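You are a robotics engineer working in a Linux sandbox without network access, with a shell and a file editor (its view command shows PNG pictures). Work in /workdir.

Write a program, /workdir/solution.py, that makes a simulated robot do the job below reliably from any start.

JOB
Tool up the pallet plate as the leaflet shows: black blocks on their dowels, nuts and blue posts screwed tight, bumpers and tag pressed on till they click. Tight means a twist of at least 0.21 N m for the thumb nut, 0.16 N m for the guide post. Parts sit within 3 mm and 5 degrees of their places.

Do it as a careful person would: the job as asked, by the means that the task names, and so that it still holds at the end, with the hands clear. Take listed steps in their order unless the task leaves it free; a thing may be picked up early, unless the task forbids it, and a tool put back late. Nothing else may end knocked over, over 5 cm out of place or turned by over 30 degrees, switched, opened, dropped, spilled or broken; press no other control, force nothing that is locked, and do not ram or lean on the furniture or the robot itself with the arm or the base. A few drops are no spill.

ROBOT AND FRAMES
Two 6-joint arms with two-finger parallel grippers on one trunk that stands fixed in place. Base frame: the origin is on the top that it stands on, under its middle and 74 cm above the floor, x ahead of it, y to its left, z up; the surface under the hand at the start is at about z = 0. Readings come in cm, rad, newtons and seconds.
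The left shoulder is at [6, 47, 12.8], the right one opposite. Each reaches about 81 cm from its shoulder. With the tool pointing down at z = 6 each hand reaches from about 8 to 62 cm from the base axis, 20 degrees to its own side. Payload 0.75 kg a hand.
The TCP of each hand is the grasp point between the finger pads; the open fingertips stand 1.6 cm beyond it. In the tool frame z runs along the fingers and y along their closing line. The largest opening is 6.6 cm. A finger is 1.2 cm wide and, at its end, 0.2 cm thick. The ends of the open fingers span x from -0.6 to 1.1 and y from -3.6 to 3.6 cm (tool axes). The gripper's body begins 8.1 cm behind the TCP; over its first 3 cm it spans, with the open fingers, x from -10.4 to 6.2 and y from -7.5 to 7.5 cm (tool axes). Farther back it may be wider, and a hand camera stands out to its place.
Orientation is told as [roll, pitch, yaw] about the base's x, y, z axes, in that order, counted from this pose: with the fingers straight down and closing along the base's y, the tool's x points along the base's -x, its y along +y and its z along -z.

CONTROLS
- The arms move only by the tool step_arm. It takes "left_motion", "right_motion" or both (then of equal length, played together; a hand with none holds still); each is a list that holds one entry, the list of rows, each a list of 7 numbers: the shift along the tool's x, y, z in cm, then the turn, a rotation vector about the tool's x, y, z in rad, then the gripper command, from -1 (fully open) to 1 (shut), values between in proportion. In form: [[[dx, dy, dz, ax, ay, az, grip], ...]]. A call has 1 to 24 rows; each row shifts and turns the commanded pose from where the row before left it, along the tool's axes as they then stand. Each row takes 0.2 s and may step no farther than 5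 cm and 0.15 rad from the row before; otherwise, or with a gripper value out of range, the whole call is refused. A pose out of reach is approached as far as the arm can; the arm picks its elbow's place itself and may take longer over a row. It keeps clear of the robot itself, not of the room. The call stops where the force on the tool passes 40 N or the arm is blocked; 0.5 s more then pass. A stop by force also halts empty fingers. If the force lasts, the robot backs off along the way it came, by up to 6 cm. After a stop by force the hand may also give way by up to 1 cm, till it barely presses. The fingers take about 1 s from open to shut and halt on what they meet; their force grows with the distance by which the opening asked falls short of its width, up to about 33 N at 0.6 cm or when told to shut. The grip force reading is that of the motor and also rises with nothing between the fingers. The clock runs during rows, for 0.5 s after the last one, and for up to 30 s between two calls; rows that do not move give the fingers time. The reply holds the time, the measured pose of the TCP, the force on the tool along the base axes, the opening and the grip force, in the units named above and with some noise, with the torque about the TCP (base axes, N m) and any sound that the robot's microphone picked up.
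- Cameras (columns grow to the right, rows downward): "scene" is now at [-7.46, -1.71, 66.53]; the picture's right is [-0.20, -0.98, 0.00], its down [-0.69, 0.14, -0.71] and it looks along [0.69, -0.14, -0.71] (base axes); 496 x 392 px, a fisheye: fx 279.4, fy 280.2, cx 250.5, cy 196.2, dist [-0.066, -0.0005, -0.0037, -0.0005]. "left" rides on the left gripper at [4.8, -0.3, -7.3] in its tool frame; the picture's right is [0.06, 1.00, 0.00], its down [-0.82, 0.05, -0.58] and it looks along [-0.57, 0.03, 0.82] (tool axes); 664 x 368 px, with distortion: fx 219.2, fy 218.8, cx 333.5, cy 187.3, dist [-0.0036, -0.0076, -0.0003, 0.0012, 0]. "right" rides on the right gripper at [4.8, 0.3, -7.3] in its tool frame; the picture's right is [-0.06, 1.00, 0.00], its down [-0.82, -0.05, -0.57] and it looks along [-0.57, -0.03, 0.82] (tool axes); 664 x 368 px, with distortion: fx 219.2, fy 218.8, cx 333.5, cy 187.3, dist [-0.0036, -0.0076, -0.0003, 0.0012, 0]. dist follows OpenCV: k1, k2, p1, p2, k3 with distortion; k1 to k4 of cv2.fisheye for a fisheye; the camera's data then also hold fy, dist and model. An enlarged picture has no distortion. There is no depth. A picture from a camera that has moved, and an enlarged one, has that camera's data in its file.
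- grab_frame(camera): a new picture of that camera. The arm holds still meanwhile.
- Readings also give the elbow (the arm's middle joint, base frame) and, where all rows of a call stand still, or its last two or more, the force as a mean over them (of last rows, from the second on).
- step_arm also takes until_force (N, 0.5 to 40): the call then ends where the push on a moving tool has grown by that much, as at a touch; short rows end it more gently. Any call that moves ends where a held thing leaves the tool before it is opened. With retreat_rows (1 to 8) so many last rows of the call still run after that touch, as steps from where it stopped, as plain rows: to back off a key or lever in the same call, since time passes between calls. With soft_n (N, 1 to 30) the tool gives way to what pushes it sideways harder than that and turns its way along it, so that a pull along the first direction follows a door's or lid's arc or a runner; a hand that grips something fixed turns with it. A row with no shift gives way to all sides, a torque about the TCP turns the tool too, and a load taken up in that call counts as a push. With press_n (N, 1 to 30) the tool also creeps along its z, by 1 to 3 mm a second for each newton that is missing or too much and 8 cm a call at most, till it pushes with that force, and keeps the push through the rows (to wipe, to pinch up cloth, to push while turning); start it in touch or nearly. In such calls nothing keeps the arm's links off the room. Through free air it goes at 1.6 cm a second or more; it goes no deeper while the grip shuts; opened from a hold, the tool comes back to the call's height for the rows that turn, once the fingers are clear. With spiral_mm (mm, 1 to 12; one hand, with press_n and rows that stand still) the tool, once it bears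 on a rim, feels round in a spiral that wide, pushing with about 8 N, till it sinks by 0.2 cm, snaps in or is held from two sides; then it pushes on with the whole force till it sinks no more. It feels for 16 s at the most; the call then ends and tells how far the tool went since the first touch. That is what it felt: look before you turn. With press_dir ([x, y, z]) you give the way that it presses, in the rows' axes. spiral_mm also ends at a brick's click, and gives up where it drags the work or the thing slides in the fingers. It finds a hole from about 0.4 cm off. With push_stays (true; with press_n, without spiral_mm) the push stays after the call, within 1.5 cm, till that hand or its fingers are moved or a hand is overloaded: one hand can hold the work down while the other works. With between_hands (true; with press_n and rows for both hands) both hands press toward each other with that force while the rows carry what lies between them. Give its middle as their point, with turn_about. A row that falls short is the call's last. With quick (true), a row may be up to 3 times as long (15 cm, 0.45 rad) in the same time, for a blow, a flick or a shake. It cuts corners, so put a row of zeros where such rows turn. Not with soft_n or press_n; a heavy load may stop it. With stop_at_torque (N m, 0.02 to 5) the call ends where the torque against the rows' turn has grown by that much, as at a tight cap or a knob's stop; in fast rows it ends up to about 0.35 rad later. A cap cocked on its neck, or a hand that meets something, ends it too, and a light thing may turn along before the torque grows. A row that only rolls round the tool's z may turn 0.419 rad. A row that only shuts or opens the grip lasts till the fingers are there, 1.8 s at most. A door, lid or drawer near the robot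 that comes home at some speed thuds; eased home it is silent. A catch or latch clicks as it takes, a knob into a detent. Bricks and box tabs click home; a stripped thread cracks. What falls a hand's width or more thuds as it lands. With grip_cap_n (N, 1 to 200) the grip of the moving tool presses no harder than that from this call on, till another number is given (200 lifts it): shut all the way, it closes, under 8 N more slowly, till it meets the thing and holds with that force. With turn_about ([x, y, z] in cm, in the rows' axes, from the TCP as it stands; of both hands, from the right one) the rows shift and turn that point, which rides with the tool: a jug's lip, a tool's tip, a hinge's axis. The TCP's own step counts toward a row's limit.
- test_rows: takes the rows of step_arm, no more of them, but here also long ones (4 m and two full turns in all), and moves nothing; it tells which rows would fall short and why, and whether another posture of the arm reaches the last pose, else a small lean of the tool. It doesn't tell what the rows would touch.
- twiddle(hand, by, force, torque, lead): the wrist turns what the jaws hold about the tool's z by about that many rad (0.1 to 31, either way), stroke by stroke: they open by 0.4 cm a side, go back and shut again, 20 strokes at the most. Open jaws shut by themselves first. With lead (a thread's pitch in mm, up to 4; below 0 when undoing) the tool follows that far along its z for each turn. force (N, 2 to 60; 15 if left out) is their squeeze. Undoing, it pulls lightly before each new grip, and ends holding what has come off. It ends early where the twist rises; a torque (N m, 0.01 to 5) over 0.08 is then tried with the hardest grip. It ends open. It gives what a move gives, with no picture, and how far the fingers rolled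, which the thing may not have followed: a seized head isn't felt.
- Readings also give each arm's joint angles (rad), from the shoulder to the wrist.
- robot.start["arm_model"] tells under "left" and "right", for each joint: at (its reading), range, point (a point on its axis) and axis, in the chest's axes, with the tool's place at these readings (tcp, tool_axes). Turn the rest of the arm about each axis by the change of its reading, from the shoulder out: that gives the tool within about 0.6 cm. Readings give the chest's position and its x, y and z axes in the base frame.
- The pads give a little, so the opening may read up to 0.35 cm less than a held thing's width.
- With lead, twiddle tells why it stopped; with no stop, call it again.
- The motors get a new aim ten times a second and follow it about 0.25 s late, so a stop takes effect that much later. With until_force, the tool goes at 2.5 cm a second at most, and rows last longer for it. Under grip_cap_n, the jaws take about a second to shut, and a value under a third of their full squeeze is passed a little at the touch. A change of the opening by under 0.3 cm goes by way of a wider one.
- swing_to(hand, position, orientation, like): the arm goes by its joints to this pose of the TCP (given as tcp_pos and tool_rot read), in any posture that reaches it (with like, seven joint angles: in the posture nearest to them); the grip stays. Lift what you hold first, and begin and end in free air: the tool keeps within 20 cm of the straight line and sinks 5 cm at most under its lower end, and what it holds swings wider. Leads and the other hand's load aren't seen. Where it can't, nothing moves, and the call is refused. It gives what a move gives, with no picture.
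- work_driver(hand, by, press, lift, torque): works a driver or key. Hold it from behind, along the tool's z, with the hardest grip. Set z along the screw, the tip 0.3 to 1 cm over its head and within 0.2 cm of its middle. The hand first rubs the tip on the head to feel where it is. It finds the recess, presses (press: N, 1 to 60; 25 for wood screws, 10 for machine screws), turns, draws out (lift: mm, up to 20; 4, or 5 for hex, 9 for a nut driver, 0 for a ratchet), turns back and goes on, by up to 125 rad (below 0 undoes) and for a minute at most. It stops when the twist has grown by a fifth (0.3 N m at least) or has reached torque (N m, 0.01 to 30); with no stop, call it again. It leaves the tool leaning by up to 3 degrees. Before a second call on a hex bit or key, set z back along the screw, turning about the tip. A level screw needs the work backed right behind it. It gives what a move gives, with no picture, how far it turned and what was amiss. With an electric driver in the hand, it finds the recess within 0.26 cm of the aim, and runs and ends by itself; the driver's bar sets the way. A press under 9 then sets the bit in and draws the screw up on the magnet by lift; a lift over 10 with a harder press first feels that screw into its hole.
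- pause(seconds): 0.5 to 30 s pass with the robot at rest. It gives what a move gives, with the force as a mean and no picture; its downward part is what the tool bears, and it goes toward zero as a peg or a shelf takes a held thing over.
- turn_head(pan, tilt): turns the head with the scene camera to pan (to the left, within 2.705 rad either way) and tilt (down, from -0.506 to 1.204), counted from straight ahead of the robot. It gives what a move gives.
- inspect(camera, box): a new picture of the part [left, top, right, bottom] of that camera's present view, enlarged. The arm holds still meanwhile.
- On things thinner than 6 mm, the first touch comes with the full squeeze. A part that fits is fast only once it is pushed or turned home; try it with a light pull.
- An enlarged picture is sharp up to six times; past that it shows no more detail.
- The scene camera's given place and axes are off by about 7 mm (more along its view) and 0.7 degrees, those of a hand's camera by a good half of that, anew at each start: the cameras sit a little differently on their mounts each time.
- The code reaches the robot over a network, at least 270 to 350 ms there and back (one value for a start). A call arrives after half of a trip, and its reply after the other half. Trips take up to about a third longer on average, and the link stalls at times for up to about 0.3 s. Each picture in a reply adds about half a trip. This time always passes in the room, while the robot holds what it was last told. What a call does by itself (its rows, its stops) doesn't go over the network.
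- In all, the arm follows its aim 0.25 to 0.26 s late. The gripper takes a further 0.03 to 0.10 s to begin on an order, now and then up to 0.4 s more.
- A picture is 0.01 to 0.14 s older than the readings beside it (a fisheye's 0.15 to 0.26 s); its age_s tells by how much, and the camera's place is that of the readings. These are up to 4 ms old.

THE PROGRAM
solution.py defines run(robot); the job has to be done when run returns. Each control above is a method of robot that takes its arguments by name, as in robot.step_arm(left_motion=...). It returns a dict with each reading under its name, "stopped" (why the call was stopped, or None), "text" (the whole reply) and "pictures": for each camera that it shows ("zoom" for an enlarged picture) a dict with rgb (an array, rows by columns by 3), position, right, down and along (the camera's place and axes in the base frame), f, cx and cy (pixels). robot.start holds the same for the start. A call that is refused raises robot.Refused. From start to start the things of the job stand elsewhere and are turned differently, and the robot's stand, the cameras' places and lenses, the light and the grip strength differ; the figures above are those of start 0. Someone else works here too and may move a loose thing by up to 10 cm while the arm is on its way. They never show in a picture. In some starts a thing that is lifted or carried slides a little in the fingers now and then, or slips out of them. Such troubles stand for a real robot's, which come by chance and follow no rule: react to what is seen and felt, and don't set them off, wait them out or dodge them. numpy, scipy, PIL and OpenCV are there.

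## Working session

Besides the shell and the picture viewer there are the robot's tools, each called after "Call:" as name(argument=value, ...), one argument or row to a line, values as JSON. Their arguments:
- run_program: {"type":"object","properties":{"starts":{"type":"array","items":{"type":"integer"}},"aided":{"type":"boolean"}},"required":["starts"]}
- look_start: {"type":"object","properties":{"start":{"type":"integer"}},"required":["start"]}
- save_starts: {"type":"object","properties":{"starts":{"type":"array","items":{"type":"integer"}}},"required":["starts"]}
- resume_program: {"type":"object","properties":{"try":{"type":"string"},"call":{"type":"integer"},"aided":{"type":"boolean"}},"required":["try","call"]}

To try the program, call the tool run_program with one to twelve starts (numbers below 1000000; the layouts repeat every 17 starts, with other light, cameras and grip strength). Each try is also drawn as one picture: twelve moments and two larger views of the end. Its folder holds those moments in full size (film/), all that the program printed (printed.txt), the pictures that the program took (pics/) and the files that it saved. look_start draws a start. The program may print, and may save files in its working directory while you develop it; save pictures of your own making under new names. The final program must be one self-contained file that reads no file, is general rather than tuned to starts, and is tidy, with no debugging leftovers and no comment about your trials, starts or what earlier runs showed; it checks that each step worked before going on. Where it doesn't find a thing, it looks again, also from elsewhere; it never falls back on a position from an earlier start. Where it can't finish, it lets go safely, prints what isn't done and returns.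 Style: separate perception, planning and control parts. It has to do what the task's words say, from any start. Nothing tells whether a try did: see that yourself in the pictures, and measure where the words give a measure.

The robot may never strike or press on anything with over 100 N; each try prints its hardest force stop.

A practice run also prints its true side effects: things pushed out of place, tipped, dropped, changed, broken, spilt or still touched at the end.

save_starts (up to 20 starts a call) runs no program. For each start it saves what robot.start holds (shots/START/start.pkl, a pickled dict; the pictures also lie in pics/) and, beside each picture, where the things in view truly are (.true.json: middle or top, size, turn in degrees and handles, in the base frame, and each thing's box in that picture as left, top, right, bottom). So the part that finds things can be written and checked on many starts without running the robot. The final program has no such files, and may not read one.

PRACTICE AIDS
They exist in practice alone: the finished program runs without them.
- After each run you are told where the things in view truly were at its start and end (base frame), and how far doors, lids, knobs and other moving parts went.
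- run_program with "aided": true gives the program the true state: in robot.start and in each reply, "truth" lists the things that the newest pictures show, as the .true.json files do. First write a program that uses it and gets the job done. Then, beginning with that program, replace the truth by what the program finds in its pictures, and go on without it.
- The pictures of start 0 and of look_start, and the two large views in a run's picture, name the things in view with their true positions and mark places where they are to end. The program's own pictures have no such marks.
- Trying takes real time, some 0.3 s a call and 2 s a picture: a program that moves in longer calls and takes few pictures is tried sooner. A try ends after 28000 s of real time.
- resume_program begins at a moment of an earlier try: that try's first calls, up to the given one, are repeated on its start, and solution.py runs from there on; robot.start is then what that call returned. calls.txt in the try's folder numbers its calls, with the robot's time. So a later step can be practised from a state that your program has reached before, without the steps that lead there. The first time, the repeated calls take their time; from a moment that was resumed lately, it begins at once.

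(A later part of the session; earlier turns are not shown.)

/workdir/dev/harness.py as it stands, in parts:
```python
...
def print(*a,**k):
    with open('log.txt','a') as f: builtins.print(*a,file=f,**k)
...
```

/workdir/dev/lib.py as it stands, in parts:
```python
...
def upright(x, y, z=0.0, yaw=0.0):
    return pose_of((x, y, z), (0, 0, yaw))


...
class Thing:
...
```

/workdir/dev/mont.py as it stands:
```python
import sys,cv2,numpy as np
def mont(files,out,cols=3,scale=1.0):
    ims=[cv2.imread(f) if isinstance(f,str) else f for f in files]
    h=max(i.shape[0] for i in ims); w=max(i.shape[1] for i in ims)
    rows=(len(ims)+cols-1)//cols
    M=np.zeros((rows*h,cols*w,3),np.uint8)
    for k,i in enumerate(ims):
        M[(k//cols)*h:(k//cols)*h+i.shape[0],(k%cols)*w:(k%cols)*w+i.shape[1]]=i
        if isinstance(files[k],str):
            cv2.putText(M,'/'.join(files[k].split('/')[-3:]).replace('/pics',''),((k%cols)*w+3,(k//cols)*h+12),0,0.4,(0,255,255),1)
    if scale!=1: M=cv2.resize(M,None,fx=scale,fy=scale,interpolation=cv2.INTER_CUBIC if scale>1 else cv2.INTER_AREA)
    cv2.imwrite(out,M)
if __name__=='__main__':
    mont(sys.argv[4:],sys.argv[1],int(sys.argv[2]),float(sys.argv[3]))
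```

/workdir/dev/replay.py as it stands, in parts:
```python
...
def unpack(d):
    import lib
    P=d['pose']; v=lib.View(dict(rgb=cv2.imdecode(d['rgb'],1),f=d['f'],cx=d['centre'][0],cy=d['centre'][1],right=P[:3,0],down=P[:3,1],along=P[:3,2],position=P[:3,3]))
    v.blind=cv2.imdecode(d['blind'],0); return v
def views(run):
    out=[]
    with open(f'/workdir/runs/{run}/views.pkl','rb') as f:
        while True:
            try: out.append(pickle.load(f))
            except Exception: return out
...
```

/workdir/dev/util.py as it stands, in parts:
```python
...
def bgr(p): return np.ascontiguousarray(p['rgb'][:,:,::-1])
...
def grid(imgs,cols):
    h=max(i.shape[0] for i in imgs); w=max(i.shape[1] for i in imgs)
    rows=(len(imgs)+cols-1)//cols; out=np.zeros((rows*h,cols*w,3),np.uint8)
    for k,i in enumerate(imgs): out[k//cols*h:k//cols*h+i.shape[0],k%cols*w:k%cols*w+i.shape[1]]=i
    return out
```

```bash
cd /workdir; cat dev/harness.py dev/aid.py dev/e9.py dev/e11.py dev/replay.py dev/mk.sh dev/build.py dev/util.py
```

```text
# dev-only helpers appended for experiments
import pickle, time as _time
np.set_printoptions(precision=3, suppress=True, linewidth=200)
import builtins,traceback
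def print(*a,**k):
    with open('log.txt','a') as f: builtins.print(*a,file=f,**k)
def brief(t):
    for a,b in (('; the commanded pose is now the measured one','; RESET'),(' tool went since the first touch',' went'),('it sank and bears again, or is held from two sides','SANK'),(' (left hand)',''),(' (right hand)','')): t=t.replace(a,b)
    return t
class Rec:
    """Logs every call."""
    def __init__(s, robot, verbose=True):
        s._r=robot; s.start=robot.start; s.Refused=robot.Refused; s.n=0; s.verbose=verbose; s.truth={}; s.f=open('calls.pkl','wb')
        s._dump(('start',{},robot.start))
    def _dump(s,x):
        name,kw,r=x
        r=dict(r); r['pictures']={k:{a:(b if a!='rgb' else cv2.imencode('.png',b)[1]) for a,b in p.items()} for k,p in r.get('pictures',{}).items()}
        pickle.dump((name,kw,r),s.f); s.f.flush()
    def __getattr__(s,name):
        def call(**kw):
            try: r=getattr(s._r,name)(**kw)
            except s.Refused as e: s._dump((name,kw,{'refused':str(e)})); print('   REFUSED',name,e); raise
            s.t=r.get('t',getattr(s,'t',0)); s.n+=1; s._dump((name,kw,r)); s.last=r
            known=('t:','left_','right_','chest','head','left joints','right joints','taken')
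            extra=[l for l in r['text'].split('\n') if not l.startswith(known+('stops so far',)) and 'an f, cx' not in l]
            if s.verbose and (extra or r['stopped']): print('   [%d %s t=%s]'%(s.n,name,r.get('t')),r['stopped'] if not extra else '',brief(' | '.join(extra)))
            return r
        return call
_n=[0]
def show(name,view,fit,shape,guess,at=None,others=()):
    _n[0]+=1
    at=guess if at is None else at
    d=twist_of(pose_of(-at[:3,3])@fit.pose@inverse(guess)@pose_of(at[:3,3]))
    print('  #%d %s score %.2f n %d moved'%(_n[0],name,fit.score,fit.count),(d[:3]*10).round(1),np.degrees(d[3:]).round(1))
    img=np.ascontiguousarray(view.rgb[:,:,::-1]); e=Edges(view,shape,fit.pose,others,2)
    if len(e.points):
        for (x,y),s in zip(np.round(e.pixels).astype(int),e.match(fit.pose,0.8)[2]): img[y,x]=(0,255,0) if s>0.3 else (0,0,255)
    cv2.putText(img,'%d %s %.2f'%(_n[0],name,fit.score),(4,16),0,0.55,(0,255,255),1,cv2.LINE_AA)
    cv2.imwrite('fit%03d.jpg'%_n[0],img,[1,92])
    with open('views.pkl','ab') as f: pickle.dump(dict(name=name,rgb=cv2.imencode('.png',view.rgb)[1],f=view.focal,centre=view.centre,pose=view.pose,blind=cv2.imencode('.png',view.blind)[1],fit=fit.pose,guess=guess,score=fit.score),f)
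KINDS={'long nest bar':'long bar','short nest bar':'short bar','locating pin':'pin','low stop block':'low block','tall rest block':'tall block','thumb nut':'nut','guide post':'post','corner bumper':'bumper','data tag':'tag'}
def truth_list(r):
    t=r.get('truth') or []
    return t['things'] if isinstance(t,dict) else t
def keep(name,view):
    _n[0]+=1
    with open('views.pkl','ab') as f: pickle.dump(dict(name=name,rgb=cv2.imencode('.png',view.rgb)[1],f=view.focal,centre=view.centre,pose=view.pose,blind=cv2.imencode('.png',view.blind)[1],truth=truth_list(_robot[0].last),plate=_robot[1].world.plate),f)
_robot=[]
def run(robot):
    robot=Rec(robot); _robot.append(robot); c0=_time.process_time()
    try:
        job=Job(robot); _robot.append(job); undone=job.work(); job.use(None); print('UNDONE',[k for k,_ in undone],'t',robot.t,'cpu',round(_time.process_time()-c0))
    except Exception: print(traceback.format_exc())
def scene_plate(robot):
    robot.turn_head(pan=0,tilt=1.0)
    v=View(robot.inspect(camera='scene',box=[140,86,360,306])['pictures']['zoom'])
    P0=upright(30,0,1.2)
    f=find_plate(v,P0,np.array([4,4,1.5,.01,.01,.15]),P0,75)
    along=v.pose[:3,2]; c=f.pose[:3,3]+along*(1.2-f.pose[2,3])/along[2]
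    return upright(c[0],c[1],1.2,yaw_of(f.pose))
def park(arm):
    arm.swing(arm.calibration.joints(tool_at(30,arm.side*52,30,0),arm.joints))
def aided_world(robot):
    w=World(); T=list(truth_list(robot.start))
    for pan in (0.65,-0.65):
        robot.turn_head(pan=pan,tilt=1.0); T+=truth_list(robot.grab_frame(camera='scene'))
    P=scene_plate(robot); T+=truth_list(robot.last)
    w.plate=upright(30,round(P[1,3]/5)*5,1.2); print('plate',twist_of(P))
    for t in T:
        p=upright(*t['centre'][:2],t['foot_top_z'][0],np.radians(t['yaw']))
        if any(np.linalg.norm(x.place[:2]-p[:2,3])<0.5 for x in w.parts+w.fixtures): continue
        if t['name'] in KINDS: w.parts.append(Thing(KINDS[t['name']],p@upright(0,0,0,np.pi/2*('bar' in t['name']))))
        elif t['name']=='leaflet': w.fixtures.append(Thing('leaflet',p@upright(0,0,0,np.pi/2)@pose_of((-9.65,0,0),(0,0.47,0))))
    w.fixtures+=[Thing('plate',raised(w.plate,-1.2)),Thing('arm foot',upright(6,47)),Thing('arm foot',upright(6,-47)),Thing('head pole',upright(-3,0))]
    print(len(w.parts),'parts')
    return w
def true_of(robot,part):
    T=[t for t in truth_list(robot.last) if KINDS.get(t['name'])==part.kind]
    if not T: return None
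    t=min(T,key=lambda t:np.linalg.norm(np.array(t['centre'][:2])-part.place[:2])); return t['centre'][:2],t['foot_top_z'],t['yaw'],t['tilt']
def find_parts(view,world): return []
def tiles(robot):
    T=[]
    for x,y in ((42,45),(42,15),(42,-15),(42,-45),(14,-42),(12,0),(14,42)):
        pan=np.arctan2(y,x+3); down=np.arctan2(64,np.hypot(x+3,y)+4); tilt=min(down,1.2); robot.turn_head(pan=float(pan),tilt=float(tilt))
        r=int(196+280*(down-tilt)); v=View(robot.inspect(camera='scene',box=[170,r-80,330,r+80])['pictures']['zoom']); keep('tile',v); T+=truth_list(robot.last)
    return T
def add_truth(w,T):
    for t in T:
        p=upright(*t['centre'][:2],t['foot_top_z'][0],np.radians(t['yaw']))
        if any(np.linalg.norm(x.place[:2]-p[:2,3])<2.5 and x.kind==KINDS.get(t['name'],t['name']) for x in w.parts+w.fixtures): continue
        if t['name'] in KINDS: w.parts.append(Thing(KINDS[t['name']],p@upright(0,0,0,np.pi/2*('bar' in t['name']))))
        elif t['name']=='leaflet' and not any(f.kind=='leaflet' for f in w.fixtures): w.fixtures.append(Thing('leaflet',p@upright(0,0,0,np.pi/2)@pose_of((-9.65,0,0),(0,0.47,0))))
def survey(self):
    robot,w=self.robot,self.world
    P=scene_plate(robot); w.plate=upright(29.7,round(P[1,3]/5)*5,1.2); print('plate',twist_of(P))
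    add_truth(w,list(truth_list(robot.start))+tiles(robot))
    w.fixtures+=[Thing('plate',raised(w.plate,-1.2)),Thing('arm foot',upright(6,47)),Thing('arm foot',upright(6,-47)),Thing('head pole',upright(-3,0))]+[Thing('unseen',upright(62,y)) for y in(-45,45)]
    print(len(w.parts),'parts')
def seek(self,kind):
    w=self.world
    for lost in w.lost[::-1]:
        if lost.kind==kind:
            h=min(self.hands,key=lambda h:np.linalg.norm(h.arm.chain.shoulder[:2]-lost.place[:2])); self.use(h).look_round(lost.place,-h.arm.side*0.7,20); break
    T=list(truth_list(self.robot.last)); self.use(None); T=tiles(self.robot)+T
    print('   SEEK',[(t['centre'],t['foot_top_z'],t['tilt']) for t in T if KINDS.get(t['name'])==kind][:3])
    add_truth(w,[t for t in T if t['tilt']<10])
    if not w.loose(kind): self.TRIES=0; raise RuntimeError('none found')
    return w.loose(kind)
Job.survey,Job.seek=survey,seek
def run(robot):
    robot=Rec(robot); _robot.append(robot)
    try:
        job=Job(robot); _robot.append(job); w=job.world
        for h in job.hands: h.arm.swing(h.arm.joints_for(h.home))
        w.plate=scene_plate(robot); print('plate',twist_of(w.plate)); keep('plate',View(robot.last['pictures']['zoom']))
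        robot.turn_head(pan=0,tilt=0.8); keep('leaflet',View(robot.inspect(camera='scene',box=[150,86,350,286])['pictures']['zoom']))
        tiles(robot)
        for h in job.hands:
            a=h.arm; s=a.side; calibrate(a,w.plate)
            for x,y,z,yaw in ((10,14,20,-1.3),(22,26,20,-0.9),(38,24,20,-0.3),(38,46,20,0)):
                a.swing(a.joints_for(tool_at(x,s*y,z,s*yaw))); keep('round',a.look(Hand.WIDE))
            a.swing(a.joints_for(h.home))
    except Exception: print(traceback.format_exc())
"""replay(run, hook): reruns that run's own solution.py on its logged replies; hook(name,view,fit,shape,guess,others) for each show()."""
import os,sys,pickle,io,contextlib,tempfile
from util import *
class Done(BaseException): pass
class Refused(Exception): pass
class Replay:
    Refused=Refused
    def __init__(s,run):
        s.f=open(f'/workdir/runs/{run}/calls.pkl','rb'); s.start=s._next()[2]
    def _next(s):
        try: c=pickle.load(s.f)
        except Exception: raise Done()
        r=c[2]
        if 'pictures' in r: r['pictures']={k:pic(r,k) for k in r['pictures']}
        return c
    def __getattr__(s,name):
        def call(**kw):
            c=s._next(); assert c[0]==name,(c[0],name)
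            if 'refused' in c[2]: raise Refused(c[2]['refused'])
            return c[2]
        return call
def replay(run,hook=None,src=None,quiet=True):
    ns={'__name__':'sol'}; import types; m=types.ModuleType('sol'); sys.modules['sol']=m; ns=m.__dict__
    exec(compile(open(src or f'/workdir/runs/{run}/solution.py').read(),'sol','exec'),ns)
    if hook: ns['show']=hook
    cwd=os.getcwd(); os.chdir(tempfile.mkdtemp())
    try:
        with contextlib.redirect_stdout(io.StringIO() if quiet else sys.stdout): ns['run'](Replay(run))
    except Done: pass
    except Exception as e: print('ended',repr(e))
    finally: os.chdir(cwd)
    return ns
def pack(name,view,pose,guess,extra=None):
    return dict(name=name,rgb=cv2.imencode('.png',view.rgb)[1],f=view.focal,centre=view.centre,pose=view.pose,blind=cv2.imencode('.png',view.blind)[1],fit=pose,guess=guess,extra=extra)
def unpack(d):
    import lib
    P=d['pose']; v=lib.View(dict(rgb=cv2.imdecode(d['rgb'],1),f=d['f'],cx=d['centre'][0],cy=d['centre'][1],right=P[:3,0],down=P[:3,1],along=P[:3,2],position=P[:3,3]))
    v.blind=cv2.imdecode(d['blind'],0); return v
def views(run):
    out=[]
    with open(f'/workdir/runs/{run}/views.pkl','rb') as f:
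        while True:
            try: out.append(pickle.load(f))
            except Exception: return out
if __name__=='__main__':
    for run in sys.argv[1:]:
        f=open(f'/workdir/runs/{run}/views.pkl','wb')
        replay(run,lambda name,view,fit,shape,guess,at=None,others=():pickle.dump(pack(name,view,fit.pose,guess),f)); f.close()
#!/bin/bash
# usage: mk.sh files... -> solution.py = lib + harness + files
cd /workdir; python3 dev/build.py; cat dev/lib.py dev/harness.py "$@" > solution.py; python3 -m py_compile solution.py
import glob,sys
text=''.join(open(f).read() for f in sorted(glob.glob('/workdir/dev/src/*.py')))
if 'final' in sys.argv[2:]: text=''.join(l for l in text.splitlines(True) if not l.rstrip().endswith('# dbg'))
open(sys.argv[1] if len(sys.argv)>1 else '/workdir/dev/lib.py','w').write(text)
import pickle,numpy as np,cv2,sys,glob
sys.path.insert(0,'/workdir/dev')
from mont import mont
np.set_printoptions(precision=3,suppress=True,linewidth=170)
def bgr(p): return np.ascontiguousarray(p['rgb'][:,:,::-1])
def load(run): return pickle.load(open(f'/workdir/runs/{run}/log.pkl','rb'))
def draw(view,shape,pose,img=None,scale=2,color=(0,255,0),others=(),crop=None):
    import lib
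    if img is None: img=cv2.resize(np.ascontiguousarray(view.rgb[:,:,::-1]),None,fx=scale,fy=scale,interpolation=cv2.INTER_CUBIC)
    e=lib.Edges(view,shape,pose,others,2)
    a=e.match(pose,0.8)[2] if len(e.points) else []
    for p,s in zip(e.pixels,a):
        x,y=np.round((p+0.5)*scale-0.5).astype(int)
        c=color if s>0.3 else (0,0,255)
        if scale>=3: cv2.circle(img,(int(x),int(y)),1,c,-1)
        else: img[y,x]=c
    return img
def calls(run):
    out=[]
    with open(f'/workdir/runs/{run}/calls.pkl','rb') as f:
        while True:
            try: out.append(pickle.load(f))
            except EOFError: break
            except Exception: break
    return out
def pic(c,key=None):
    r=c[2] if isinstance(c,tuple) else c
    p=dict(r['pictures'][key or list(r['pictures'])[0]]); p['rgb']=cv2.imdecode(p['rgb'],1); return p
def plot(series,size=(330,260),title=''):
    img=np.full((size[1],size[0],3),255,np.uint8)
    allx=np.concatenate([np.asarray(s[0],float) for s in series]); ally=np.concatenate([np.asarray(s[1],float) for s in series])
    x0,x1,y0,y1=allx.min(),allx.max()+1e-9,ally.min(),ally.max()+1e-9
    cols=[(200,0,0),(0,0,220),(0,150,0),(0,140,220),(150,0,150),(100,100,100)]
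    def P(x,y): return np.c_[30+(np.asarray(x)-x0)/(x1-x0)*(size[0]-40),size[1]-20-(np.asarray(y)-y0)/(y1-y0)*(size[1]-40)].round().astype(np.int32)
    if y0<0<y1: p=P([x0,x1],[0,0]); cv2.line(img,tuple(map(int,p[0])),tuple(map(int,p[1])),(200,200,200))
    for k,s in enumerate(series):
        p=P(s[0],s[1])
        if len(s)<3: cv2.polylines(img,[p],False,cols[k%6],1,cv2.LINE_AA)
        for q in p: cv2.circle(img,tuple(map(int,q)),2,cols[k%6],-1)
    for t,o in (('%.3g'%y1,(0,20)),('%.3g'%y0,(0,size[1]-20)),('%.3g'%x0,(30,size[1]-4)),('%.3g'%x1,(size[0]-40,size[1]-4)),(title,(80,12))):
        cv2.putText(img,t,o,0,0.4,(0,0,0),1,cv2.LINE_AA)
    return img
def grid(imgs,cols):
    h=max(i.shape[0] for i in imgs); w=max(i.shape[1] for i in imgs)
    rows=(len(imgs)+cols-1)//cols; out=np.zeros((rows*h,cols*w,3),np.uint8)
    for k,i in enumerate(imgs): out[k//cols*h:k//cols*h+i.shape[0],k%cols*w:k%cols*w+i.shape[1]]=i
    return out
```

```bash
cd /workdir; for d in runs/017* runs/018*; do echo $d; grep -v '^   \[' $d/log.txt | cut -c1-230; done | head -110
```

```text
runs/017_start17
plate [28.44  -3.846  1.2    0.     0.    -0.006]
fingers [ 4.462 -0.632 -6.711] 0.9348037134310134
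left [1.137 1.28  0.761 1.807 1.602] [-0.011 -0.007  0.003  0.059 -0.026 -0.041 -0.405 -0.103  0.609 -0.003  0.004  0.002 -1.174  1.396 -0.001 -0.    -0.     0.     0.007 -0.001]
fingers [ 4.435  0.428 -7.132] 0.9688267569243504
right [0.588 0.296 0.778 1.029 1.263] [ 0.003 -0.001  0.    -0.029  0.003  0.003  0.16   0.243  0.323  0.004  0.004 -0.    -1.229  1.321 -0.062  0.    -0.    -0.     0.001 -0.   ]
runs/017_start18
plate [30.194  0.467  1.2    0.     0.     0.014]
fingers [ 4.974 -0.976 -7.266] 0.4869155638029638
fingers [ 5.403 -0.737 -8.137] 0.8144670658626281
left [0.947 2.631 1.088 1.367 5.188] [-0.009 -0.004 -0.006  0.036 -0.006  0.07  -0.465 -0.017 -1.044 -0.002  0.003  0.     0.378  0.497 -0.015 -0.001  0.001  0.     0.004  0.002]
fingers [ 4.9    0.096 -7.791] 0.6550617445454991
right [0.613 0.425 0.376 1.005 1.217] [ 0.022 -0.     0.001 -0.042 -0.028  0.032 -0.247  0.222 -0.486 -0.003  0.006  0.004  0.618  0.365 -0.049  0.     0.     0.     0.004 -0.001]
runs/017_start19
plate [25.35   4.573  1.2    0.     0.    -0.006]
fingers [ 5.068 -0.038 -7.379] 0.9440023768036655
left [1.245 1.334 0.746 1.385 1.312] [ 0.006 -0.002 -0.006  0.008  0.009 -0.019  0.319 -0.17  -0.185  0.002 -0.005 -0.     1.344 -0.047 -0.06  -0.001  0.001 -0.     0.005 -0.005]
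fingers [ 5.172  0.532 -7.987] 0.5984895950137571
fingers [ 5.158  0.551 -7.993] 0.5157844389047181
fingers [ 5.17   0.462 -7.99 ] 0.8331036165594546
right [1.066 0.686 0.746 1.341 1.589] [-0.004 -0.003  0.006 -0.012  0.036 -0.03   0.209  0.142 -0.838  0.003  0.004  0.003  1.293 -0.355 -0.029  0.    -0.001  0.     0.001 -0.002]
runs/017_start20
plate [29.595  5.009  1.2    0.     0.     0.005]
fingers [ 5.349 -0.072 -8.005] 0.8120253260302953
left [0.739 0.74  0.299 1.776 2.419] [ 0.013 -0.001  0.    -0.057 -0.002  0.045  0.259 -0.09  -0.903 -0.005 -0.002 -0.001 -0.222 -0.271 -0.103 -0.001  0.    -0.     0.005 -0.001]
fingers [ 4.969  0.162 -7.896] 0.9098508430538704
right [0.817 0.339 0.704 0.926 0.517] [-0.002 -0.003  0.001  0.026 -0.007 -0.028 -0.122  0.227 -0.612  0.003 -0.     0.001  0.232 -0.255 -0.028  0.    -0.    -0.     0.002 -0.   ]
runs/017_start21
plate [29.59   5.277  1.2    0.     0.     0.004]
fingers [ 5.032  0.026 -8.053] 0.9216708391737165
left [0.702 1.104 1.746 1.917 2.571] [-0.024 -0.002 -0.002  0.069 -0.003  0.007  0.274  0.177 -0.769 -0.008  0.001 -0.005 -0.166  0.414 -0.047 -0.    -0.     0.     0.008  0.002]
fingers [ 4.821 -0.04  -7.102] 0.8478059554317844
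right [1.31  0.727 0.528 1.252 1.17 ] [ 0.001 -0.006 -0.001  0.022 -0.029 -0.018 -0.365 -0.106  0.111 -0.005  0.005 -0.    -0.279 -0.184 -0.016  0.001  0.001 -0.     0.003 -0.   ]
runs/017_start22
plate [29.018  4.918  1.2    0.     0.    -0.   ]
fingers [ 4.999 -0.119 -7.2  ] 0.9311569544244732
left [1.534 1.009 1.24  1.655 2.81 ] [-0.014  0.001  0.001  0.031  0.024 -0.067  0.206 -0.27  -0.061 -0.001 -0.001  0.001 -0.265 -0.034 -0.055  0.    -0.001  0.     0.006 -0.007]
fingers [ 4.587  0.043 -6.17 ] 0.9421522261903654
right [0.781 0.379 1.078 1.491 2.245] [ 0.014 -0.002  0.007 -0.055 -0.025  0.039 -0.191 -0.451  1.013 -0.    -0.004 -0.002 -1.011  0.202 -0.055  0.001 -0.     0.     0.004 -0.001]
runs/017_start23
plate [29.13   4.9    1.2    0.     0.    -0.004]
fingers [ 4.536  0.009 -7.422] 0.7603035510812095
left [1.183 0.908 1.328 2.354 2.169] [-0.012 -0.001 -0.002  0.056  0.006 -0.016  0.183  0.261  0.034 -0.006  0.009  0.002 -0.173  0.12  -0.072 -0.    -0.     0.     0.008  0.001]
fingers [ 4.864  0.53  -7.618] 0.858368477804377
right [0.796 0.522 0.777 0.664 1.3  ] [ 0.004 -0.002  0.002 -0.031 -0.011  0.006  0.217  0.127 -0.375 -0.005  0.003 -0.002 -0.892  0.042 -0.012  0.     0.     0.     0.004 -0.001]
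runs/017_start24
plate [28.932 -3.844  1.2    0.     0.    -0.005]
fingers [ 4.332  0.333 -7.287] 0.9022878540069419
left [1.228 1.282 0.689 1.245 2.495] [ 0.025 -0.005  0.007 -0.052  0.004 -0.083  0.546  0.401  0.293 -0.001  0.001  0.002  0.054  0.992  0.015 -0.    -0.    -0.     0.007 -0.002]
fingers [ 4.445  0.414 -6.852] 0.9285340524698655
right [0.775 0.744 0.811 1.134 1.491] [ 0.006 -0.    -0.001 -0.049 -0.001  0.008  0.127  0.06   0.541  0.006  0.005  0.004 -0.908  1.433 -0.087  0.001  0.     0.     0.001 -0.002]
runs/017_start25
plate [25.737 -4.396  1.2    0.     0.     0.006]
fingers [ 4.637 -0.603 -6.75 ] 0.9177869131186414
left [1.168 1.327 0.924 1.417 1.598] [-0.015 -0.005  0.003  0.036  0.008  0.022 -0.306 -0.244  0.506 -0.005 -0.003  0.001  1.104  0.622 -0.017 -0.    -0.     0.     0.007 -0.001]
fingers [ 4.868  0.248 -7.446] 0.6012845656386863
right [0.991 0.888 0.699 1.306 1.749] [ 0.001 -0.002  0.     0.014  0.01  -0.055 -0.038  0.061 -0.183 -0.005  0.005  0.004  1.731  0.214 -0.087  0.001  0.     0.    -0.002 -0.004]
runs/018_start26
plate [29.341 -4.866  1.2    0.     0.    -0.004]
fingers [ 4.997 -0.435 -7.422] 0.95951547312871
left [1.258 1.021 0.884 1.366 1.721] [-0.001 -0.006  0.006  0.009 -0.03  -0.019 -0.087 -0.145 -0.303 -0.011 -0.003  0.002 -0.683  0.167 -0.019 -0.    -0.     0.     0.008 -0.002]
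fingers [ 4.497  0.317 -6.929] 0.6088451534978748
right [1.027 0.984 0.872 1.692 0.837] [-0.021 -0.006 -0.004  0.066 -0.03   0.105  0.068  0.048  0.448 -0.007  0.003  0.006 -0.848 -0.152 -0.061  0.001  0.    -0.     0.002  0.003]
runs/018_start27
plate [29.7   -4.624  1.2    0.     0.     0.001]
fingers [ 4.432 -0.396 -7.161] 0.9787172285317162
left [0.94  1.185 1.775 2.071 1.759] [-0.013 -0.007  0.003  0.048 -0.052 -0.013 -0.152  0.194  0.277 -0.001  0.001 -0.004 -0.692  0.514 -0.002 -0.    -0.     0.     0.005 -0.002]
fingers [ 4.904  0.507 -7.375] 0.9090178602799123
right [0.405 0.682 0.513 0.726 1.153] [ 0.01   0.001  0.002 -0.046  0.026 -0.03   0.208 -0.035 -0.169  0.     0.001 -0.002  0.63   0.512 -0.047  0.    -0.     0.     0.    -0.006]
runs/018_start28
plate [28.759  5.269  1.2    0.     0.    -0.006]
fingers [ 5.242 -0.568 -8.113] 0.7911748293677042
left [1.795 1.456 1.194 1.733 2.192] [ 0.    -0.001 -0.001  0.013 -0.02  -0.026 -0.223  0.056 -0.953  0.002 -0.001  0.006 -1.031  0.391 -0.071 -0.001 -0.     0.     0.006  0.003]
fingers [ 5.159  0.446 -7.922] 0.7174231137681524
right [0.577 0.434 0.741 1.073 0.683] [-0.001 -0.002  0.002 -0.015 -0.002  0.021  0.165  0.054 -0.781 -0.006  0.002  0.004 -1.143  0.449 -0.027  0.    -0.    -0.     0.003 -0.001]
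runs/018_start29
plate [28.612 -4.782  1.2    0.     0.    -0.005]
fingers [ 4.584  0.106 -6.965] 0.8896499553728908
left [1.54  1.513 2.52  1.519 2.37 ] [ 0.011  0.003  0.008 -0.041 -0.015  0.031  0.34  -0.016  0.376  0.002  0.002 -0.003 -1.232 -0.194  0.002  0.001 -0.001 -0.     0.009 -0.002]
fingers [ 4.665 -0.181 -7.257] 0.6959943467958325
right [1.312 0.803 0.941 1.325 1.012] [ 0.005 -0.001  0.    -0.036  0.014  0.013 -0.477  0.166  0.079  0.002  0.006  0.004 -0.858  0.485 -0.038  0.     0.     0.     0.002 -0.002]
runs/018_start30
plate [29.459  4.751  1.2    0.     0.    -0.005]
fingers [ 5.121 -0.063 -7.317] 0.9455242755303337
left [1.75  1.704 0.956 2.512 2.664] [ 0.023 -0.    -0.006 -0.05   0.091  0.028  0.273 -0.259 -0.199 -0.    -0.     0.005  1.728 -0.416 -0.097 -0.001  0.001 -0.     0.008 -0.006]
fingers [ 4.831 -0.1   -7.173] 0.961218383968881
right [0.79  0.686 1.167 1.411 2.176] [-0.007 -0.002  0.004  0.    -0.017 -0.08  -0.349 -0.047  0.067  0.004  0.001  0.002 -0.633 -0.156 -0.035  0.    -0.    -0.     0.003 -0.002]
runs/018_start31
plate [29.199 -5.256  1.2    0.     0.     0.001]
fingers [ 4.944 -0.717 -7.583] 0.9557868991189258
left [1.854 1.413 1.175 1.422 1.884] [ 0.016 -0.002  0.006 -0.062  0.003  0.007 -0.421  0.006 -0.351 -0.003  0.001 -0.    -0.333 -0.786  0.001 -0.    -0.    -0.     0.009 -0.003]
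fingers [ 4.566  0.221 -7.928] 0.9549972959889845
right [0.756 0.867 0.456 0.975 0.728] [-0.008 -0.002 -0.     0.038 -0.007  0.001 -0.037  0.748 -0.384 -0.004  0.    -0.001 -0.237 -0.735 -0.059  0.001 -0.    -0.     0.001  0.003]
runs/018_start32
plate [28.364  0.281  1.2    0.     0.    -0.009]
fingers [ 4.319  0.212 -7.097] 0.7564338850422625
left [0.893 1.005 1.078 1.321 2.694] [ 0.003 -0.007  0.001  0.033  0.001  0.042  0.407  0.255  0.422 -0.008  0.003  0.001 -0.497  0.599 -0.023 -0.001  0.    -0.     0.008  0.001]
fingers [ 4.628 -0.447 -7.576] 0.789483183975113
right [0.393 0.779 0.741 1.144 1.099] [ 0.008 -0.     0.004 -0.064  0.013 -0.012 -0.708  0.401 -0.13   0.001 -0.001 -0.005 -1.395  0.809 -0.059  0.    -0.     0.     0.004  0.   ]
runs/018_start33
plate [30.964  5.238  1.2    0.     0.     0.005]
fingers [ 4.174 -0.398 -6.963] 0.9565514212078792
left [1.726 0.993 0.81  2.073 1.487] [ 0.002 -0.002 -0.002 -0.02  -0.015  0.01  -0.137  0.274  0.598 -0.002 -0.002 -0.002  0.879  0.024 -0.058 -0.001  0.001 -0.     0.004 -0.001]
fingers [ 5.136  0.383 -7.652] 0.8843294018150968
right [1.046 0.713 1.266 1.054 1.621] [ 0.013 -0.     0.009 -0.048  0.003 -0.021  0.078 -0.097 -0.535 -0.004  0.002 -0.001  1.659  0.376 -0.042  0.    -0.001  0.     0.002 -0.003]
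```

```bash
cd /workdir/dev; python3 build.py; cat > t.py <<'E'
from util import *
from replay import views,unpack
V=views('017_start17')
print([v['name'] for v in V])
im=[cv2.resize(bgr({'rgb':unpack(v).rgb}),(372,372),interpolation=cv2.INTER_AREA) for v in V if v['name'] in('tile','leaflet')]
cv2.imwrite('../view/a.jpg',grid(im,4),[1,90])
im=[cv2.resize(bgr({'rgb':unpack(v).rgb}),None,fx=.75,fy=.75,interpolation=cv2.INTER_AREA) for v in V if v['name'] in('round',)]
cv2.imwrite('../view/b.jpg',grid(im,3),[1,90])
print(V[2]['truth'][0]); print([unpack(v).focal for v in V])
E
python3 t.py
```

```text
['plate', 'leaflet', 'tile', 'tile', 'tile', 'tile', 'tile', 'tile', 'tile', 'round', 'round', 'round', 'round', 'round', 'round', 'round', 'round']
{'name': 'long nest bar', 'centre': [11.1, -3.2, 1.1], 'size': [4.4, 14.8, 2.2], 'yaw': -165.0, 'tilt': 0, 'foot_top_z': [0.0, 2.2]}
[548.4, 611.5, 808.4, 808.4, 808.4, 808.4, 808.4, 789.2, 808.4, 251.8, 251.8, 251.8, 251.8, 251.8, 251.8, 251.8, 251.8]
```

View /workdir/view/a.jpg

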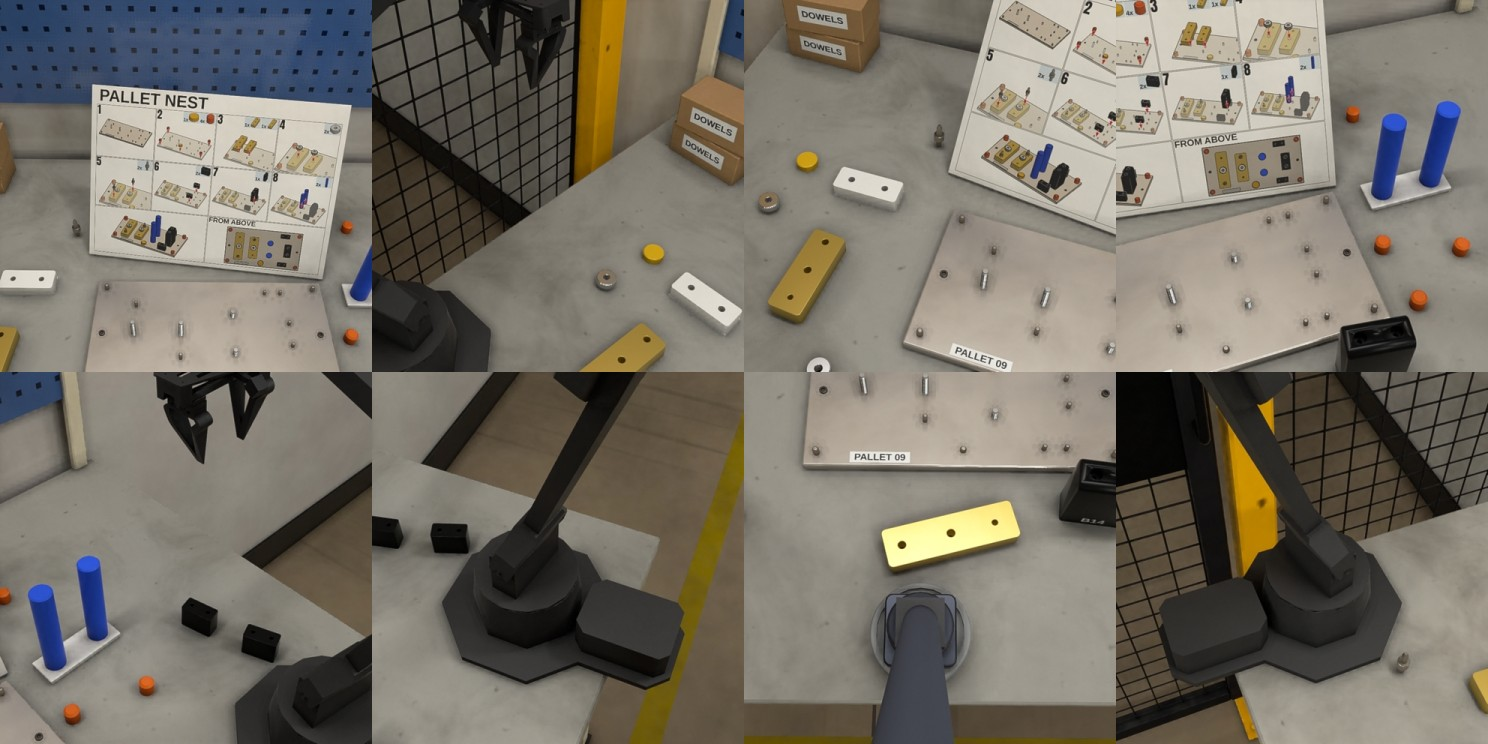

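View /workdir/view/b.jpg

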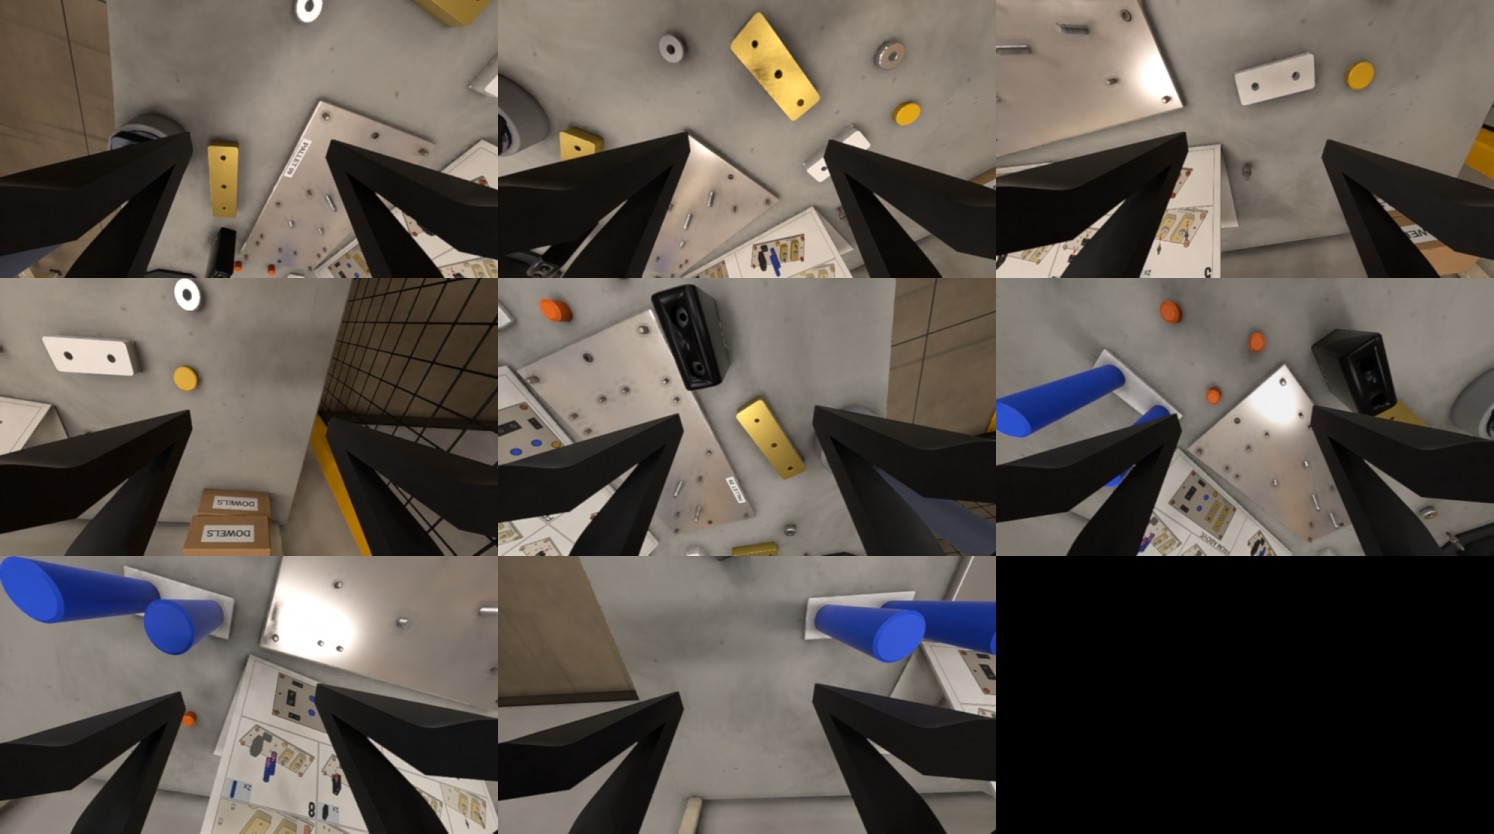

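```bash
cd /workdir/dev; cat > t.py <<'E'
from util import *
from replay import views,unpack
import lib
runs=['017_start%d'%k for k in range(17,26)]+['018_start%d'%k for k in range(26,34)]
im=[];im2=[]
for r in runs:
    V=views(r); T=[t for v in V for t in v['truth']]
    names={t['name']:t for t in T}
    P=[t for t in T if 'plate' in t['name']][0]['centre']
    L=names['leaflet']
    print(r[-2:],P,'leaflet',np.round(np.array(L['centre'])-P,1),L['yaw'],L['size'],L['tilt'],[(n,np.round(np.array(t['centre'])-P,1)[:2].tolist(),t['yaw']) for n,t in names.items() if not any(k in n for k in('nest','pin','block','nut','post','bumper','tag','plate','leaflet'))])
    im.append(cv2.resize(bgr({'rgb':unpack(V[1]).rgb}),(248,248),interpolation=cv2.INTER_AREA))
cv2.imwrite('../view/a.jpg',grid(im,6),[1,90])
E
python3 t.py
```

```text
Traceback (most recent call last):
  File "/workdir/dev/t.py", line 9, in <module>
    P=[t for t in T if 'plate' in t['name']][0]['centre']
      ~~~~~~~~~~~~~~~~~~~~~~~~~~~~~~~~~~~~~~^^^
IndexError: list index out of range
```

View /workdir/view/a.jpg

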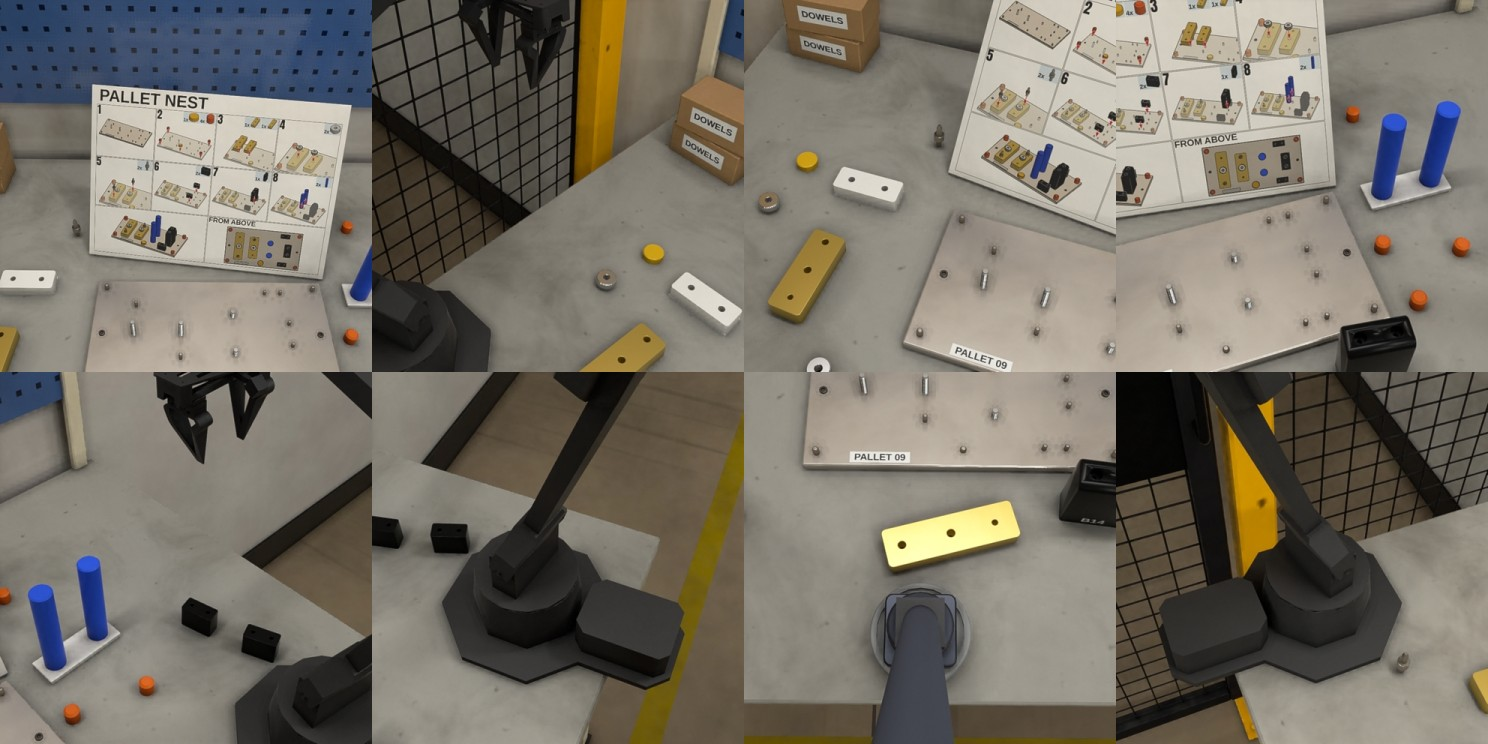

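```bash
cd /workdir/dev; cat > surv.py <<'E'
from util import *
from replay import views,unpack
import lib,functools
RUNS=['017_start%d'%k for k in range(17,26)]+['018_start%d'%k for k in range(26,34)]
KINDS={'long nest bar':'long bar','short nest bar':'short bar','locating pin':'pin','low stop block':'low block','tall rest block':'tall block','thumb nut':'nut','guide post':'post','corner bumper':'bumper','data tag':'tag'}
def truth(V):
    T=[]
    for v in V:
        for t in v['truth']:
            if not any(u['name']==t['name'] and np.hypot(*(np.array(u['centre'])-t['centre'])[:2])<1 for u in T): T.append(t)
    p=[t['centre'] for t in T if t['name']=='guide post']
    return T,np.array([p[0][0]-7.95,max(q[1] for q in p)+25.4,0])
def true_parts(T):
    return [lib.Thing(KINDS[t['name']],lib.upright(*t['centre'][:2],t['foot_top_z'][0],np.radians(t['yaw'])+np.pi/2*('bar' in t['name']))) for t in T if t['name'] in KINDS]
E
cat > t.py <<'E'
from surv import *
im=[]
for r in RUNS:
    V=views(r); T,P=truth(V)
    names={t['name']:t for t in T}
    L=names['leaflet']
    print(r[-2:],P.round(1),len(true_parts(T)),'leaflet',np.round(np.array(L['centre'])-P,1),L['yaw'],L['size'],[(n,np.round(np.array(t['centre'])-P,1)[:2].tolist(),t['yaw']) for n,t in names.items() if n not in KINDS and n!='leaflet'])
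    im.append(cv2.resize(bgr({'rgb':unpack(V[1]).rgb}),(248,248),interpolation=cv2.INTER_AREA))
cv2.imwrite('../view/a.jpg',grid(im,6),[1,90])
E
python3 t.py
```

```text
17 [29.6 -5.   0. ] 16 leaflet [23.2 -0.3 13.3] -97.0 [42.0, 19.3, 26.5] [('stock box', [36.4, 47.6], -87.0)]
18 [29.6  0.   0. ] 16 leaflet [29.   1.4 13.3] -93.0 [42.0, 19.3, 26.5] [('stock box', [36.4, 47.6], -87.0)]
19 [24.6  5.   0. ] 16 leaflet [29.7  9.1 13.3] -93.0 [42.0, 19.3, 26.5] [('stock box', [36.4, 47.6], -87.0)]
20 [29.6  5.   0. ] 16 leaflet [29.  -5.9 13.3] -85.0 [42.0, 19.3, 26.5] [('stock box', [36.4, 47.6], -87.0)]
21 [29.6  5.   0. ] 16 leaflet [27.  -8.4 13.3] -84.0 [42.0, 19.3, 26.5] [('stock box', [36.4, 47.6], -87.0)]Traceback (most recent call last):
  File "/workdir/dev/t.py", line 6, in <module>
    L=names['leaflet']
      ~~~~~^^^^^^^^^^^
KeyError: 'leaflet'
```

View /workdir/view/a.jpg

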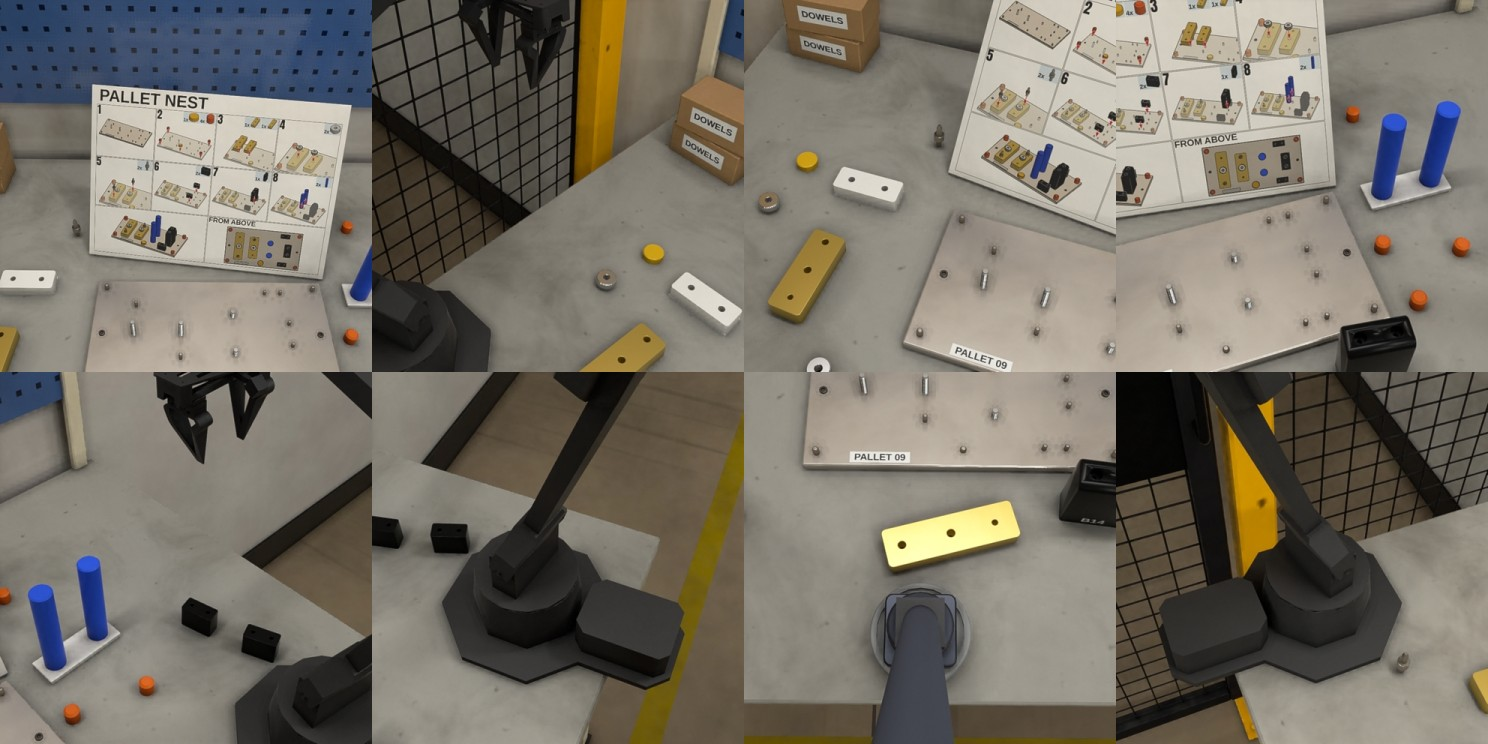

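```bash
cd /workdir/dev; sed -i "s/L=names\['leaflet'\]/L=names.get('leaflet',dict(centre=P,yaw=None,size=None))/" t.py; python3 t.py | cut -c1-150
```

```text
17 [29.6 -5.   0. ] 16 leaflet [23.2 -0.3 13.3] -97.0 [42.0, 19.3, 26.5] [('stock box', [36.4, 47.6], -87.0)]
18 [29.6  0.   0. ] 16 leaflet [29.   1.4 13.3] -93.0 [42.0, 19.3, 26.5] [('stock box', [36.4, 47.6], -87.0)]
19 [24.6  5.   0. ] 16 leaflet [29.7  9.1 13.3] -93.0 [42.0, 19.3, 26.5] [('stock box', [36.4, 47.6], -87.0)]
20 [29.6  5.   0. ] 16 leaflet [29.  -5.9 13.3] -85.0 [42.0, 19.3, 26.5] [('stock box', [36.4, 47.6], -87.0)]
21 [29.6  5.   0. ] 16 leaflet [27.  -8.4 13.3] -84.0 [42.0, 19.3, 26.5] [('stock box', [36.4, 47.6], -87.0)]
22 [29.6  5.   0. ] 16 leaflet [0. 0. 0.] None None []
23 [29.6  5.   0. ] 16 leaflet [30.4 -1.1 13.3] -86.0 [42.0, 19.3, 26.5] [('stock box', [36.4, 47.6], -87.0)]
24 [29.6 -5.   0. ] 16 leaflet [27.4  6.2 13.3] -94.0 [42.0, 19.3, 26.5] [('stock box', [36.4, 47.6], -87.0)]
25 [24.6 -5.   0. ] 16 leaflet [0. 0. 0.] None None []
26 [29.6 -5.   0. ] 16 leaflet [0. 0. 0.] None None []
27 [29.6 -5.   0. ] 16 leaflet [28.4 -1.  13.3] -91.0 [42.0, 19.3, 26.5] [('stock box', [36.4, 47.6], -87.0)]
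28 [29.6  5.   0. ] 16 leaflet [0. 0. 0.] None None []
29 [29.6 -5.   0. ] 16 leaflet [0. 0. 0.] None None []
30 [29.6  5.   0. ] 16 leaflet [0. 0. 0.] None None []
31 [29.6 -5.   0. ] 16 leaflet [0. 0. 0.] None None []
32 [29.6  0.   0. ] 16 leaflet [29.   3.2 13.3] -93.0 [42.0, 19.3, 26.5] [('stock box', [36.4, 47.6], -87.0)]
33 [29.6  5.   0. ] 16 leaflet [0. 0. 0.] None None []
```

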